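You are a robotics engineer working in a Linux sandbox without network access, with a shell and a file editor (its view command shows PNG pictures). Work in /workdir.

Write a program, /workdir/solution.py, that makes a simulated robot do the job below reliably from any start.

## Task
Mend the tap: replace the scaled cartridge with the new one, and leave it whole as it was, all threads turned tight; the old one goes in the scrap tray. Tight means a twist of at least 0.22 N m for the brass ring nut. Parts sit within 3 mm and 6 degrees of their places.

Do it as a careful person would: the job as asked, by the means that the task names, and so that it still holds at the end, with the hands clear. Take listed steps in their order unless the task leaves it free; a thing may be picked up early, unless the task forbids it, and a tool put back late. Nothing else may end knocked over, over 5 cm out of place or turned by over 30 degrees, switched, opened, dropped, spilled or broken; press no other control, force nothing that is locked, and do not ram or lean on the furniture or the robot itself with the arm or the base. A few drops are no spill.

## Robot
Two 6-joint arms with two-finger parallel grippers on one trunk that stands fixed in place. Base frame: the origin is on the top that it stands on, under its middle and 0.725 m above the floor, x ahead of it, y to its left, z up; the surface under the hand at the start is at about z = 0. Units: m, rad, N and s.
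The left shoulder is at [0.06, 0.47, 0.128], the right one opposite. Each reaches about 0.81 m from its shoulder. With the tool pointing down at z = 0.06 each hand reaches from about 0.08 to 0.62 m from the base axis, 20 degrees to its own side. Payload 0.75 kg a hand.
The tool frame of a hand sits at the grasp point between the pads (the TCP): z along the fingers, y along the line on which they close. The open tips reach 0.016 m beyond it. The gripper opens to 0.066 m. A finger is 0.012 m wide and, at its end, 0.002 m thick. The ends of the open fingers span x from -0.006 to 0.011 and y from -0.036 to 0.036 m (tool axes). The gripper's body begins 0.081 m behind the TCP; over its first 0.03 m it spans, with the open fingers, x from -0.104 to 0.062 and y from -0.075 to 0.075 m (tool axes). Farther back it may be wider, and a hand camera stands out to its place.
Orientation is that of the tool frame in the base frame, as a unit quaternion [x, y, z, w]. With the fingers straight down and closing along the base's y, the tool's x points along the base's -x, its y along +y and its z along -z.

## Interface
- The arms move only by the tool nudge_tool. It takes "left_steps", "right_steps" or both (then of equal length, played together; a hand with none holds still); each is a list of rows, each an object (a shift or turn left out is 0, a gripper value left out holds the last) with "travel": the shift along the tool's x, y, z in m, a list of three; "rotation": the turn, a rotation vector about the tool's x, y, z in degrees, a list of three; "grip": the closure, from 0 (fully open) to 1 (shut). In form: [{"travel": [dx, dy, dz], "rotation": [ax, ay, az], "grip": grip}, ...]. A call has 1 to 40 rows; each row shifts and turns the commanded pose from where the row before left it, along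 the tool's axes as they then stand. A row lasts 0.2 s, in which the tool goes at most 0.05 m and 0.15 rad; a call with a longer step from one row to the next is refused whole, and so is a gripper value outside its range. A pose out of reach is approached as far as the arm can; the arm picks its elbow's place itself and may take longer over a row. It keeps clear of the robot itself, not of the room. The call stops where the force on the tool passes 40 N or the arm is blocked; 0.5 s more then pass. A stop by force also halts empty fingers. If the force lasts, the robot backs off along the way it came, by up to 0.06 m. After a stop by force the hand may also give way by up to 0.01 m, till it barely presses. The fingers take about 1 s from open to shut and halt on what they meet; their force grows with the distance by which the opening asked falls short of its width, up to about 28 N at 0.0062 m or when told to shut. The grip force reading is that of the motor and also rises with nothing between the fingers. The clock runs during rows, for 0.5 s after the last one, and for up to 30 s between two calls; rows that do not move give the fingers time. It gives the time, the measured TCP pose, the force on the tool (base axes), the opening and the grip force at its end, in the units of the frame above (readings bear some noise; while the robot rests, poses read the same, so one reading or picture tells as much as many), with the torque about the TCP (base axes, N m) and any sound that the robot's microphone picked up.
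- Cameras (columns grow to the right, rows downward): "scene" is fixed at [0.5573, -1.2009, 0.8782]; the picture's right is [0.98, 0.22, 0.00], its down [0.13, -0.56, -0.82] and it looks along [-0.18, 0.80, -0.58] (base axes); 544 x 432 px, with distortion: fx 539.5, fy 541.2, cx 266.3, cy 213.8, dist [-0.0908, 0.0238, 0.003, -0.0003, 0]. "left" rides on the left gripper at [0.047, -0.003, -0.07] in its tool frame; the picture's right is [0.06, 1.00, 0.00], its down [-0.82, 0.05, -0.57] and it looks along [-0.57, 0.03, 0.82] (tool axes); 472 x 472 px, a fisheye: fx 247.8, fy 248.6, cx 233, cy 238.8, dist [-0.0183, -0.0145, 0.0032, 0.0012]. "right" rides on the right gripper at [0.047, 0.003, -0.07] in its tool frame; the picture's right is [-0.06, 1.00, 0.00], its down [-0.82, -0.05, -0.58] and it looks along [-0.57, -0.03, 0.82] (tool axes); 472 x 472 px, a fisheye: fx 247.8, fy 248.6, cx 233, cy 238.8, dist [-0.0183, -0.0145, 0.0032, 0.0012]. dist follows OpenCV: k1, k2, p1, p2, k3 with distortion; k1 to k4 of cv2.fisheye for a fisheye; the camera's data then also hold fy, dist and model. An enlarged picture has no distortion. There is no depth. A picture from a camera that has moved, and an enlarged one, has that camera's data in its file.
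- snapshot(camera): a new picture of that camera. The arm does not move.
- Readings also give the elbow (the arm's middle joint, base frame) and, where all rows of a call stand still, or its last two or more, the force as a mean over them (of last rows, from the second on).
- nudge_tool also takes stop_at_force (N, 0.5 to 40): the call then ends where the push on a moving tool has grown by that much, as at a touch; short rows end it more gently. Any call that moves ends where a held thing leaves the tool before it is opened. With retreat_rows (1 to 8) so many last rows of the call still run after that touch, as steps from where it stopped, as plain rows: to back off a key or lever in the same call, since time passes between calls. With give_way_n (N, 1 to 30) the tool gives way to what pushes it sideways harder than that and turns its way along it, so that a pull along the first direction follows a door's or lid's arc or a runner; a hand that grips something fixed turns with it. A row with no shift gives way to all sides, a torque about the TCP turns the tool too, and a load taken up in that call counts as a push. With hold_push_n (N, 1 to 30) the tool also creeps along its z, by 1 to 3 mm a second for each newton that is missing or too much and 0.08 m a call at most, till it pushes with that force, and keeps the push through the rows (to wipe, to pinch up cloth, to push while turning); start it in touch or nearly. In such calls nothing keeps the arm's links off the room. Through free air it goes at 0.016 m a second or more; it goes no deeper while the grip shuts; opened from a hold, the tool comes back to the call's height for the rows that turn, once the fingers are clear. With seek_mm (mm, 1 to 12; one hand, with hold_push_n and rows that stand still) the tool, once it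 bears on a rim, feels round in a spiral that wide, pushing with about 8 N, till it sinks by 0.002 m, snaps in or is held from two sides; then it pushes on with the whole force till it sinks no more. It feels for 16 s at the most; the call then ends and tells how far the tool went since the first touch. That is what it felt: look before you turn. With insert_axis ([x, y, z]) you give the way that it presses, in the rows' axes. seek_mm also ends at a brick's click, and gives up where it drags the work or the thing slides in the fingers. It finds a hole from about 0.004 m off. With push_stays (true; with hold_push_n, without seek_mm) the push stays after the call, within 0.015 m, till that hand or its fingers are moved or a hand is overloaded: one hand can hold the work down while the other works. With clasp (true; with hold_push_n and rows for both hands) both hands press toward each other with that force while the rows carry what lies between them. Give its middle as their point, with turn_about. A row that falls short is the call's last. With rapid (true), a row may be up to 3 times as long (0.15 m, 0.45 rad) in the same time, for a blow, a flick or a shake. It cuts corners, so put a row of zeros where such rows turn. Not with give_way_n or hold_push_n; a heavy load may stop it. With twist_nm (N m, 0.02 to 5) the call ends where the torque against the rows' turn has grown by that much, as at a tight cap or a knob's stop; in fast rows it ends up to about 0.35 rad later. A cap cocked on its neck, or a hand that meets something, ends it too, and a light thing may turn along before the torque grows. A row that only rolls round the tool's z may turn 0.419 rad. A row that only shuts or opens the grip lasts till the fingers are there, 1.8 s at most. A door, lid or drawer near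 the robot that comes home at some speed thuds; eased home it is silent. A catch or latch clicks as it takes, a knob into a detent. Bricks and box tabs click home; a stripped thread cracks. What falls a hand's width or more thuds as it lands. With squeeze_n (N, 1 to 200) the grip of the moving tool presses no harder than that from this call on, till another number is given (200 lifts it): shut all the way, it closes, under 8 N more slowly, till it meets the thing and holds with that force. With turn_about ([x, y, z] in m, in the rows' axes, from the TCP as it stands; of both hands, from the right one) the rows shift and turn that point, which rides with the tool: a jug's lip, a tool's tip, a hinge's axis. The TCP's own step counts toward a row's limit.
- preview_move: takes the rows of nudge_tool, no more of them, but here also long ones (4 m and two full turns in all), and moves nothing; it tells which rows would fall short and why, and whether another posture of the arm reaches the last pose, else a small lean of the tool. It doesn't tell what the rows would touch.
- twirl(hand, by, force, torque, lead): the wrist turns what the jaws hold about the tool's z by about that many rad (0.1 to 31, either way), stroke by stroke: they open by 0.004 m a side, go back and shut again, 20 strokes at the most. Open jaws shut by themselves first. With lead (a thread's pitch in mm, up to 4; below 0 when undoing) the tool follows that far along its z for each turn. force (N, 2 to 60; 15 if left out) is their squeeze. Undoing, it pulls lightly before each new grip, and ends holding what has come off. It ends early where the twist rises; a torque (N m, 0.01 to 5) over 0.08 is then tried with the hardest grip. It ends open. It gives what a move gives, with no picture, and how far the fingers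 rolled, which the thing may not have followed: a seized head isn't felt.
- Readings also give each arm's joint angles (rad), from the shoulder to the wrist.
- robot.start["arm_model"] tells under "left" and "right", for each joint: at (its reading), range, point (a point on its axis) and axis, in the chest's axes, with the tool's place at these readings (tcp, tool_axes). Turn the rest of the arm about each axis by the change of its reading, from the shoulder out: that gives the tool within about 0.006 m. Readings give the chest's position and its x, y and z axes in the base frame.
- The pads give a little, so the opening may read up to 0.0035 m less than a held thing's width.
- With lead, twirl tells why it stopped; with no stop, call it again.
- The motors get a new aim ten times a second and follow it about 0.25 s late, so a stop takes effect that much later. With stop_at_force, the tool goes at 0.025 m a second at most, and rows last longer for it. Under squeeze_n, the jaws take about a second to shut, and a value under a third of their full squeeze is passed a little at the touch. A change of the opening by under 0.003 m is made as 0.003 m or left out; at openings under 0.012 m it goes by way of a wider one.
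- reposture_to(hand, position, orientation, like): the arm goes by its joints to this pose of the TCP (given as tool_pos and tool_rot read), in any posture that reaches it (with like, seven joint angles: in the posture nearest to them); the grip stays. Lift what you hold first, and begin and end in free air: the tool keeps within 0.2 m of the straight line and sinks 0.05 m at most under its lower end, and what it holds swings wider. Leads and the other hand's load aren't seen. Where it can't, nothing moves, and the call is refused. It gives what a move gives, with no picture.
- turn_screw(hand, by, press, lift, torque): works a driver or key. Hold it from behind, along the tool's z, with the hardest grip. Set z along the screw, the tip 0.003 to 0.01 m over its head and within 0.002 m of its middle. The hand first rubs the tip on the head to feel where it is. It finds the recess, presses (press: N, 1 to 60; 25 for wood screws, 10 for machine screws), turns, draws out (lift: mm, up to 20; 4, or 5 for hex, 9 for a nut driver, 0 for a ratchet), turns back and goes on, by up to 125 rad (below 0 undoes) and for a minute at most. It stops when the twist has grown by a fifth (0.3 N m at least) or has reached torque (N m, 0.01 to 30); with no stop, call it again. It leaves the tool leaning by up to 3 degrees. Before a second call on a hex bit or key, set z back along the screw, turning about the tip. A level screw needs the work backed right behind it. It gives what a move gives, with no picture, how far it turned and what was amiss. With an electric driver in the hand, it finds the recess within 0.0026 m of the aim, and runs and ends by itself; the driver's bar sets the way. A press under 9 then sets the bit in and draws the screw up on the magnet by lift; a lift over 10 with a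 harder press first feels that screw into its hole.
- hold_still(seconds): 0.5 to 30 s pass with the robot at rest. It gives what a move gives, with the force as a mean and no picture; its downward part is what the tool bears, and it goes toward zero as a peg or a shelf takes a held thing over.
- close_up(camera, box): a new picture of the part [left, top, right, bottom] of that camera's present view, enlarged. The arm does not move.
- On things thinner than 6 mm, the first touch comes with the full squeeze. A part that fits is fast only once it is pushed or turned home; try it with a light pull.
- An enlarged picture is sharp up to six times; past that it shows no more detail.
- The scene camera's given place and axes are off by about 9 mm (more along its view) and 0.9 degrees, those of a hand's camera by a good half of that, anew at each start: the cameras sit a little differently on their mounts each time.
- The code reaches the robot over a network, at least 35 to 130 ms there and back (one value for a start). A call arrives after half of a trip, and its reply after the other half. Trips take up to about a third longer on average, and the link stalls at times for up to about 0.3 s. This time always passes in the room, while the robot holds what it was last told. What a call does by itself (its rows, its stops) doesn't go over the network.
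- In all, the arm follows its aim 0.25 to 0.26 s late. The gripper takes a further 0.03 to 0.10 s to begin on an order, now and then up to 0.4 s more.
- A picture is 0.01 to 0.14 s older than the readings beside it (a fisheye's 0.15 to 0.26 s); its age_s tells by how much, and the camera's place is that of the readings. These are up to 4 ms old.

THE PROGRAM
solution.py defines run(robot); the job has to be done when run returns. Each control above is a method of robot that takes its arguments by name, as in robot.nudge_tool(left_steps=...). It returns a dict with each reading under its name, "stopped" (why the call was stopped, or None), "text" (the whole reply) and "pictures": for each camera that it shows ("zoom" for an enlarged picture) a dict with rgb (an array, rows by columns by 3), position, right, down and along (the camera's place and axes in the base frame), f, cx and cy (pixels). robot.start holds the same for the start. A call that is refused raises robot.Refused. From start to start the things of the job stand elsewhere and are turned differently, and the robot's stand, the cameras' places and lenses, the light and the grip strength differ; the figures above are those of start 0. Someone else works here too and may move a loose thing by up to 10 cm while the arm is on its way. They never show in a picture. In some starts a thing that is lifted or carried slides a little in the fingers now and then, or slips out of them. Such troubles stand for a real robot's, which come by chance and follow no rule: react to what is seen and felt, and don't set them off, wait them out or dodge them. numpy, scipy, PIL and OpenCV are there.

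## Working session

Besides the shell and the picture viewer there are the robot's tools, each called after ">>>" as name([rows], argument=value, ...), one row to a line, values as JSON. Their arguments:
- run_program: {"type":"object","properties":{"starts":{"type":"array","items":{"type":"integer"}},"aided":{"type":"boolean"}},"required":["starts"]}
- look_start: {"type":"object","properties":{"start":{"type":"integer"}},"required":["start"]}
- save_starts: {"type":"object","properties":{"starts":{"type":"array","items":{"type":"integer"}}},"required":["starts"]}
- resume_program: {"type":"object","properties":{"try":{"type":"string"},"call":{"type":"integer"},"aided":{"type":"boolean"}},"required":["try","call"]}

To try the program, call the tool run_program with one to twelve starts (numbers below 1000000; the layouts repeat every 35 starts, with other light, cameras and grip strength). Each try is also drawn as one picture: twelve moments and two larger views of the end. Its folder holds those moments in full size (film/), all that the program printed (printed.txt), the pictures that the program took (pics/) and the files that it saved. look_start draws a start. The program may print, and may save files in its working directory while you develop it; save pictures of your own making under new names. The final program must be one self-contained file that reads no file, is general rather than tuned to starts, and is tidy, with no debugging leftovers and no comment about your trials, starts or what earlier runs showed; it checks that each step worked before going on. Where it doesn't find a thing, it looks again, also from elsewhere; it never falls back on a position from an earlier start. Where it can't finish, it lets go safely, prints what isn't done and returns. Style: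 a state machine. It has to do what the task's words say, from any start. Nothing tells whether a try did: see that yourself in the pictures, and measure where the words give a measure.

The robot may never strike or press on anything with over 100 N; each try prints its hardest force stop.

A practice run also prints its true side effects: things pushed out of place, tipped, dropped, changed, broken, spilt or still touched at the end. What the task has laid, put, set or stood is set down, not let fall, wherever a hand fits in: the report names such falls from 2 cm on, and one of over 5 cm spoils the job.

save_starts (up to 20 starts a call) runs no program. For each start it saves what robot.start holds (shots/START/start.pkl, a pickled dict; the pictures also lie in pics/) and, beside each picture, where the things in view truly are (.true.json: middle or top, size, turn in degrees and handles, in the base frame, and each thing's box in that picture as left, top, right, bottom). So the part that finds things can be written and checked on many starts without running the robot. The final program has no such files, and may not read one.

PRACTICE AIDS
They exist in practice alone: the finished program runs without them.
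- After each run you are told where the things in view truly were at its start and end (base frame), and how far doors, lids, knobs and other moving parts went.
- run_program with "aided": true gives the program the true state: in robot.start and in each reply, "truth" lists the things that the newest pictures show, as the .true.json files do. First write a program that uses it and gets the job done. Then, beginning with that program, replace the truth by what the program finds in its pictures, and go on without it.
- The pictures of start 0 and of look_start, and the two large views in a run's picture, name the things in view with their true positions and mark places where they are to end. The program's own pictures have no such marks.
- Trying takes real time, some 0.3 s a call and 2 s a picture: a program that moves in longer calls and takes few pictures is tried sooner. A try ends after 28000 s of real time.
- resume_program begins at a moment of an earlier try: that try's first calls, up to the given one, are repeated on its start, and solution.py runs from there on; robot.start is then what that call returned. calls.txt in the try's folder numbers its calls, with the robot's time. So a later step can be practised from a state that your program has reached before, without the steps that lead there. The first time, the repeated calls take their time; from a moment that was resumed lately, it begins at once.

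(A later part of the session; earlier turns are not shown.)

View /workdir/pics/u051.png

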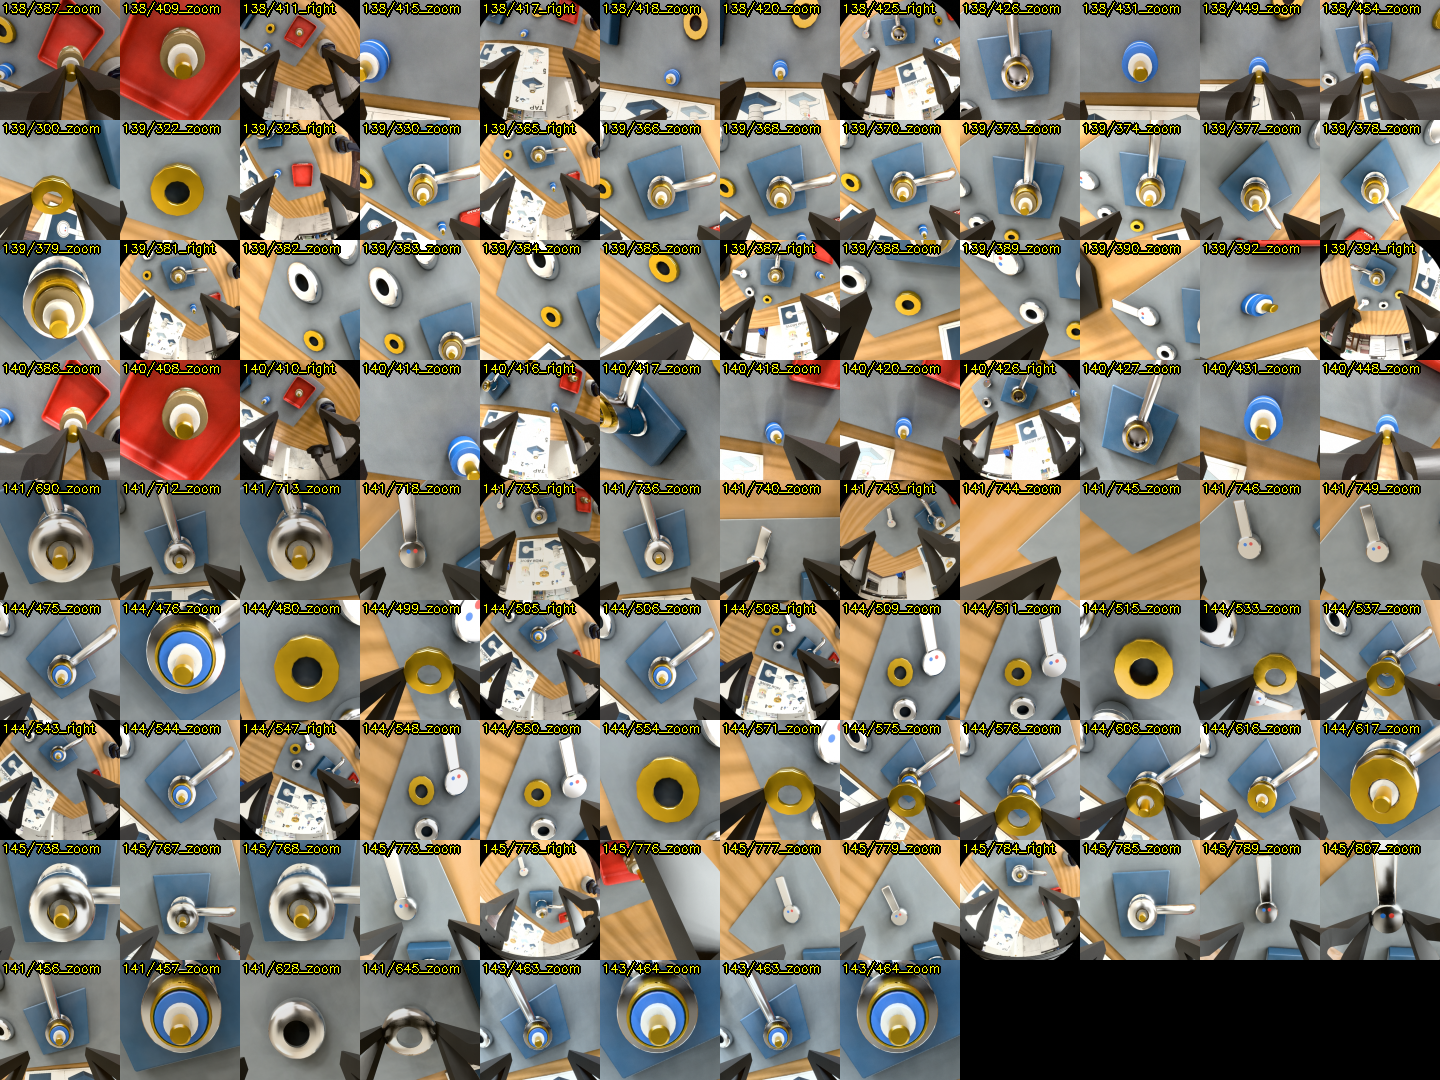

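```bash
cd /workdir && md5sum solution.py final_050.py && wc -l solution.py && python3 -m py_compile solution.py && echo compiled && grep -nE "open\(|pickle|truth|imwrite|imread|np\.load|np\.save|\.save\(" solution.py; grep -nE "^(import|from) " solution.py; grep -niE "#.*(trial|earlier run|start [0-9]+|debug)" solution.py; echo ---; ls -d runs/050_* runs/051_* | wc -l; for d in runs/050_* runs/051_*; do [ -d "$d" ] && echo "$d: $(tail -n 3 $d/printed.txt | tr '\n' '|')"; done
```

```text
4782c9cf5f68ef82cae2ab1428da5eaa  solution.py
4782c9cf5f68ef82cae2ab1428da5eaa  final_050.py
1896 solution.py
compiled
7:from collections import Counter
8:from contextlib import suppress
9:from dataclasses import dataclass
10:from itertools import cycle, islice, product
12:import cv2
13:import numpy as np
14:from numpy.linalg import inv, norm
15:from scipy.ndimage import gaussian_filter1d
16:from scipy.spatial import cKDTree
17:from scipy.spatial.transform import Rotation
---
24
runs/050_start126: The tap is mended, and the scaled cartridge is in the scrap tray.|
runs/050_start127: The tap is mended, and the scaled cartridge is in the scrap tray.|
runs/050_start128: The tap is mended, and the scaled cartridge is in the scrap tray.|
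runs/050_start129: The tap is mended, and the scaled cartridge is in the scrap tray.|
runs/050_start130: The tap is mended, and the scaled cartridge is in the scrap tray.|
runs/050_start131: The tap is mended, and the scaled cartridge is in the scrap tray.|
runs/050_start132: The tap is mended, and the scaled cartridge is in the scrap tray.|
runs/050_start133: The tap is mended, and the scaled cartridge is in the scrap tray.|
runs/050_start134: The tap is mended, and the scaled cartridge is in the scrap tray.|
runs/050_start135: The tap is mended, and the scaled cartridge is in the scrap tray.|
runs/050_start136: The tap is mended, and the scaled cartridge is in the scrap tray.|
runs/050_start137: The tap is mended, and the scaled cartridge is in the scrap tray.|
runs/051_start138: The tap is mended, and the scaled cartridge is in the scrap tray.|
runs/051_start139: The tap is mended, and the scaled cartridge is in the scrap tray.|
runs/051_start140: The tap is mended, and the scaled cartridge is in the scrap tray.|
runs/051_start141: The tap is mended, and the scaled cartridge is in the scrap tray.|
runs/051_start142: The tap is mended, and the scaled cartridge is in the scrap tray.|
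runs/051_start143: The tap is mended, and the scaled cartridge is in the scrap tray.|
runs/051_start144: The tap is mended, and the scaled cartridge is in the scrap tray.|
runs/051_start145: The tap is mended, and the scaled cartridge is in the scrap tray.|
runs/051_start146: The tap is mended, and the scaled cartridge is in the scrap tray.|
runs/051_start147: The tap is mended, and the scaled cartridge is in the scrap tray.|
runs/051_start148: The tap is mended, and the scaled cartridge is in the scrap tray.|
runs/051_start149: The tap is mended, and the scaled cartridge is in the scrap tray.|
```

```bash
cd /workdir && sed -n 1,40p solution.py && echo ... && tail -n 90 solution.py
```

```text
"""Mend a mixer tap: swap its scaled cartridge for the new one.

The right hand does the work, guided by its own camera. The blue plate under the tap is the
landmark: it gives the work frame (origin on the tap's axis, z up from the table, the spout
toward -x) and, seen from several sides, the errors of the arm's joints and camera mount.
"""
from collections import Counter
from contextlib import suppress
from dataclasses import dataclass
from itertools import cycle, islice, product

import cv2
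import numpy as np
from numpy.linalg import inv, norm
from scipy.ndimage import gaussian_filter1d
from scipy.spatial import cKDTree
from scipy.spatial.transform import Rotation

JOINTS = [0, 1, 3, 4, 5, 6]                       # the readings that belong to real joints
STIFFNESS = np.array([43, 265, 227, 78, 37, 10])  # of the joints, N m per rad
REACH = 0.585                                     # from the shoulder to the wrist, with a margin
ROLL = 2.9                                        # the wrist's roll to either side, with a margin
PAD = np.array([0.0025, 0.0, 0.008])              # where the pads hold best, in the tool frame
TIP = np.array([0.003, 0.0, 0.016])               # the ends of the fingers, in the tool frame
OPEN = 0.066                                      # the widest opening of the fingers
LEANS = np.arange(0.0, 0.91, 0.15)                # with which the fingers may take a part
SWING = (0.9, 0.9 - np.pi / 2)                    # the two leans between which a part gets a quarter turn
YAWS = np.arange(0.0, 2 * np.pi, 0.2)             # at which a fallen part is looked for
SKEW = 0.7                                        # fingers that lean far point this much aside, to keep the wrist bent
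DRAG = 3.0                                        # what friction adds to the upward force on the way down
TOUCH = 4.0                                       # the force, beyond friction, that counts as a touch
ORIGIN = np.zeros(3)
UP = np.array([0.0, 0.0, 1.0])
LEVEL = np.array([1.0, 1.0, 0.0])

BOARD = 0.012                                     # height of the board's top
TRAVEL = 0.205                                    # height at which the hand and its load clear the tap
PLATE_HALF = np.array([0.06, 0.07, 0.01435])
PLATE_MIDDLE = np.array([0.0, 0.0, 0.02765])
PLATE_TOP = PLATE_MIDDLE[2] + PLATE_HALF[2]
...

    def bearing(self):
        return self.arm.bearing(self.scene.tap[:, 3])

    def take_lever_off(self):
        if LEVER in self.scene.fitted:
            self.hand.pull_off(LEVER, yaw_of(self.scene.tap))
        self.hand.park()
        return self.take_dome_off

    def take_dome_off(self):
        if DOME in self.scene.fitted:
            self.hand.pull_off(DOME, self.bearing())
        self.hand.park()
        return self.take_nut_off

    def take_nut_off(self):
        if NUT in self.scene.fitted:
            self.wrench.undo()
        self.hand.park()
        return self.scrap_old_cartridge

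    def scrap_old_cartridge(self):
        hand, scene = self.hand, self.scene
        scene.find_tray()
        if OLD in scene.fitted:
            hand.pull_off(OLD, self.bearing(), abs(lean_of(hand.best_grasp(OLD, scene.tray)[0])))
        hand.pick_up(OLD)
        hand.set_down(scene.tray[:3, 3])
        if not scene.in_tray(OLD):
            raise Trouble("the scaled cartridge is not in the tray")
        return self.put_new_cartridge_in

    # --- putting it together

    def fit(self, part):
        """Put the part in its place unless it is there, and see it there."""
        scene = self.scene
        if part not in scene.fitted:
            self.hand.pick_up(part)
            self.hand.put_on_tap()
        frame = scene.on_tap(part)
        if frame is None:
            scene.unseen.add(part)
            raise Trouble(f"the {part.name} is not seen in its place")
        return frame

    def snap_on(self, part, gap):
        self.hand.press_home(part, gap)
        if not self.arm.snapped:
            self.hand.pull_off(part, yaw_of(self.scene.tap))
            raise Trouble(f"the {part.name} did not snap in")

    def put_new_cartridge_in(self):
        self.fit(NEW)
        return self.screw_nut_on

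    def screw_nut_on(self):
        self.fit(NUT)
        if not self.wrench.run_down():
            self.wrench.undo()
            raise Trouble("the nut did not come tight at the end of its thread")
        self.hand.let_go()
        self.scene.check_tap()
        return self.put_dome_on

    def put_dome_on(self):
        self.fit(DOME)
        self.snap_on(DOME, 0.03)
        self.fit(DOME)
        return self.put_lever_on

    def put_lever_on(self):
        self.align_lever(np.radians(3))
        self.snap_on(LEVER, 0.0)
        self.align_lever(np.radians(4.5))
        return self.draw_back

    def align_lever(self, within):
        yaw = yaw_of(self.fit(LEVER))
        if abs(wrap(yaw - yaw_of(self.scene.tap))) > within:
            self.hand.pull_off(LEVER, yaw)
            raise Trouble("the lever was not in line with the spout")

    def draw_back(self):
        self.arm.travel(self.scene.over_tap(0.0, [-0.05, 0.0, 0.28]))


def run(robot):
    Job(robot).run()
```

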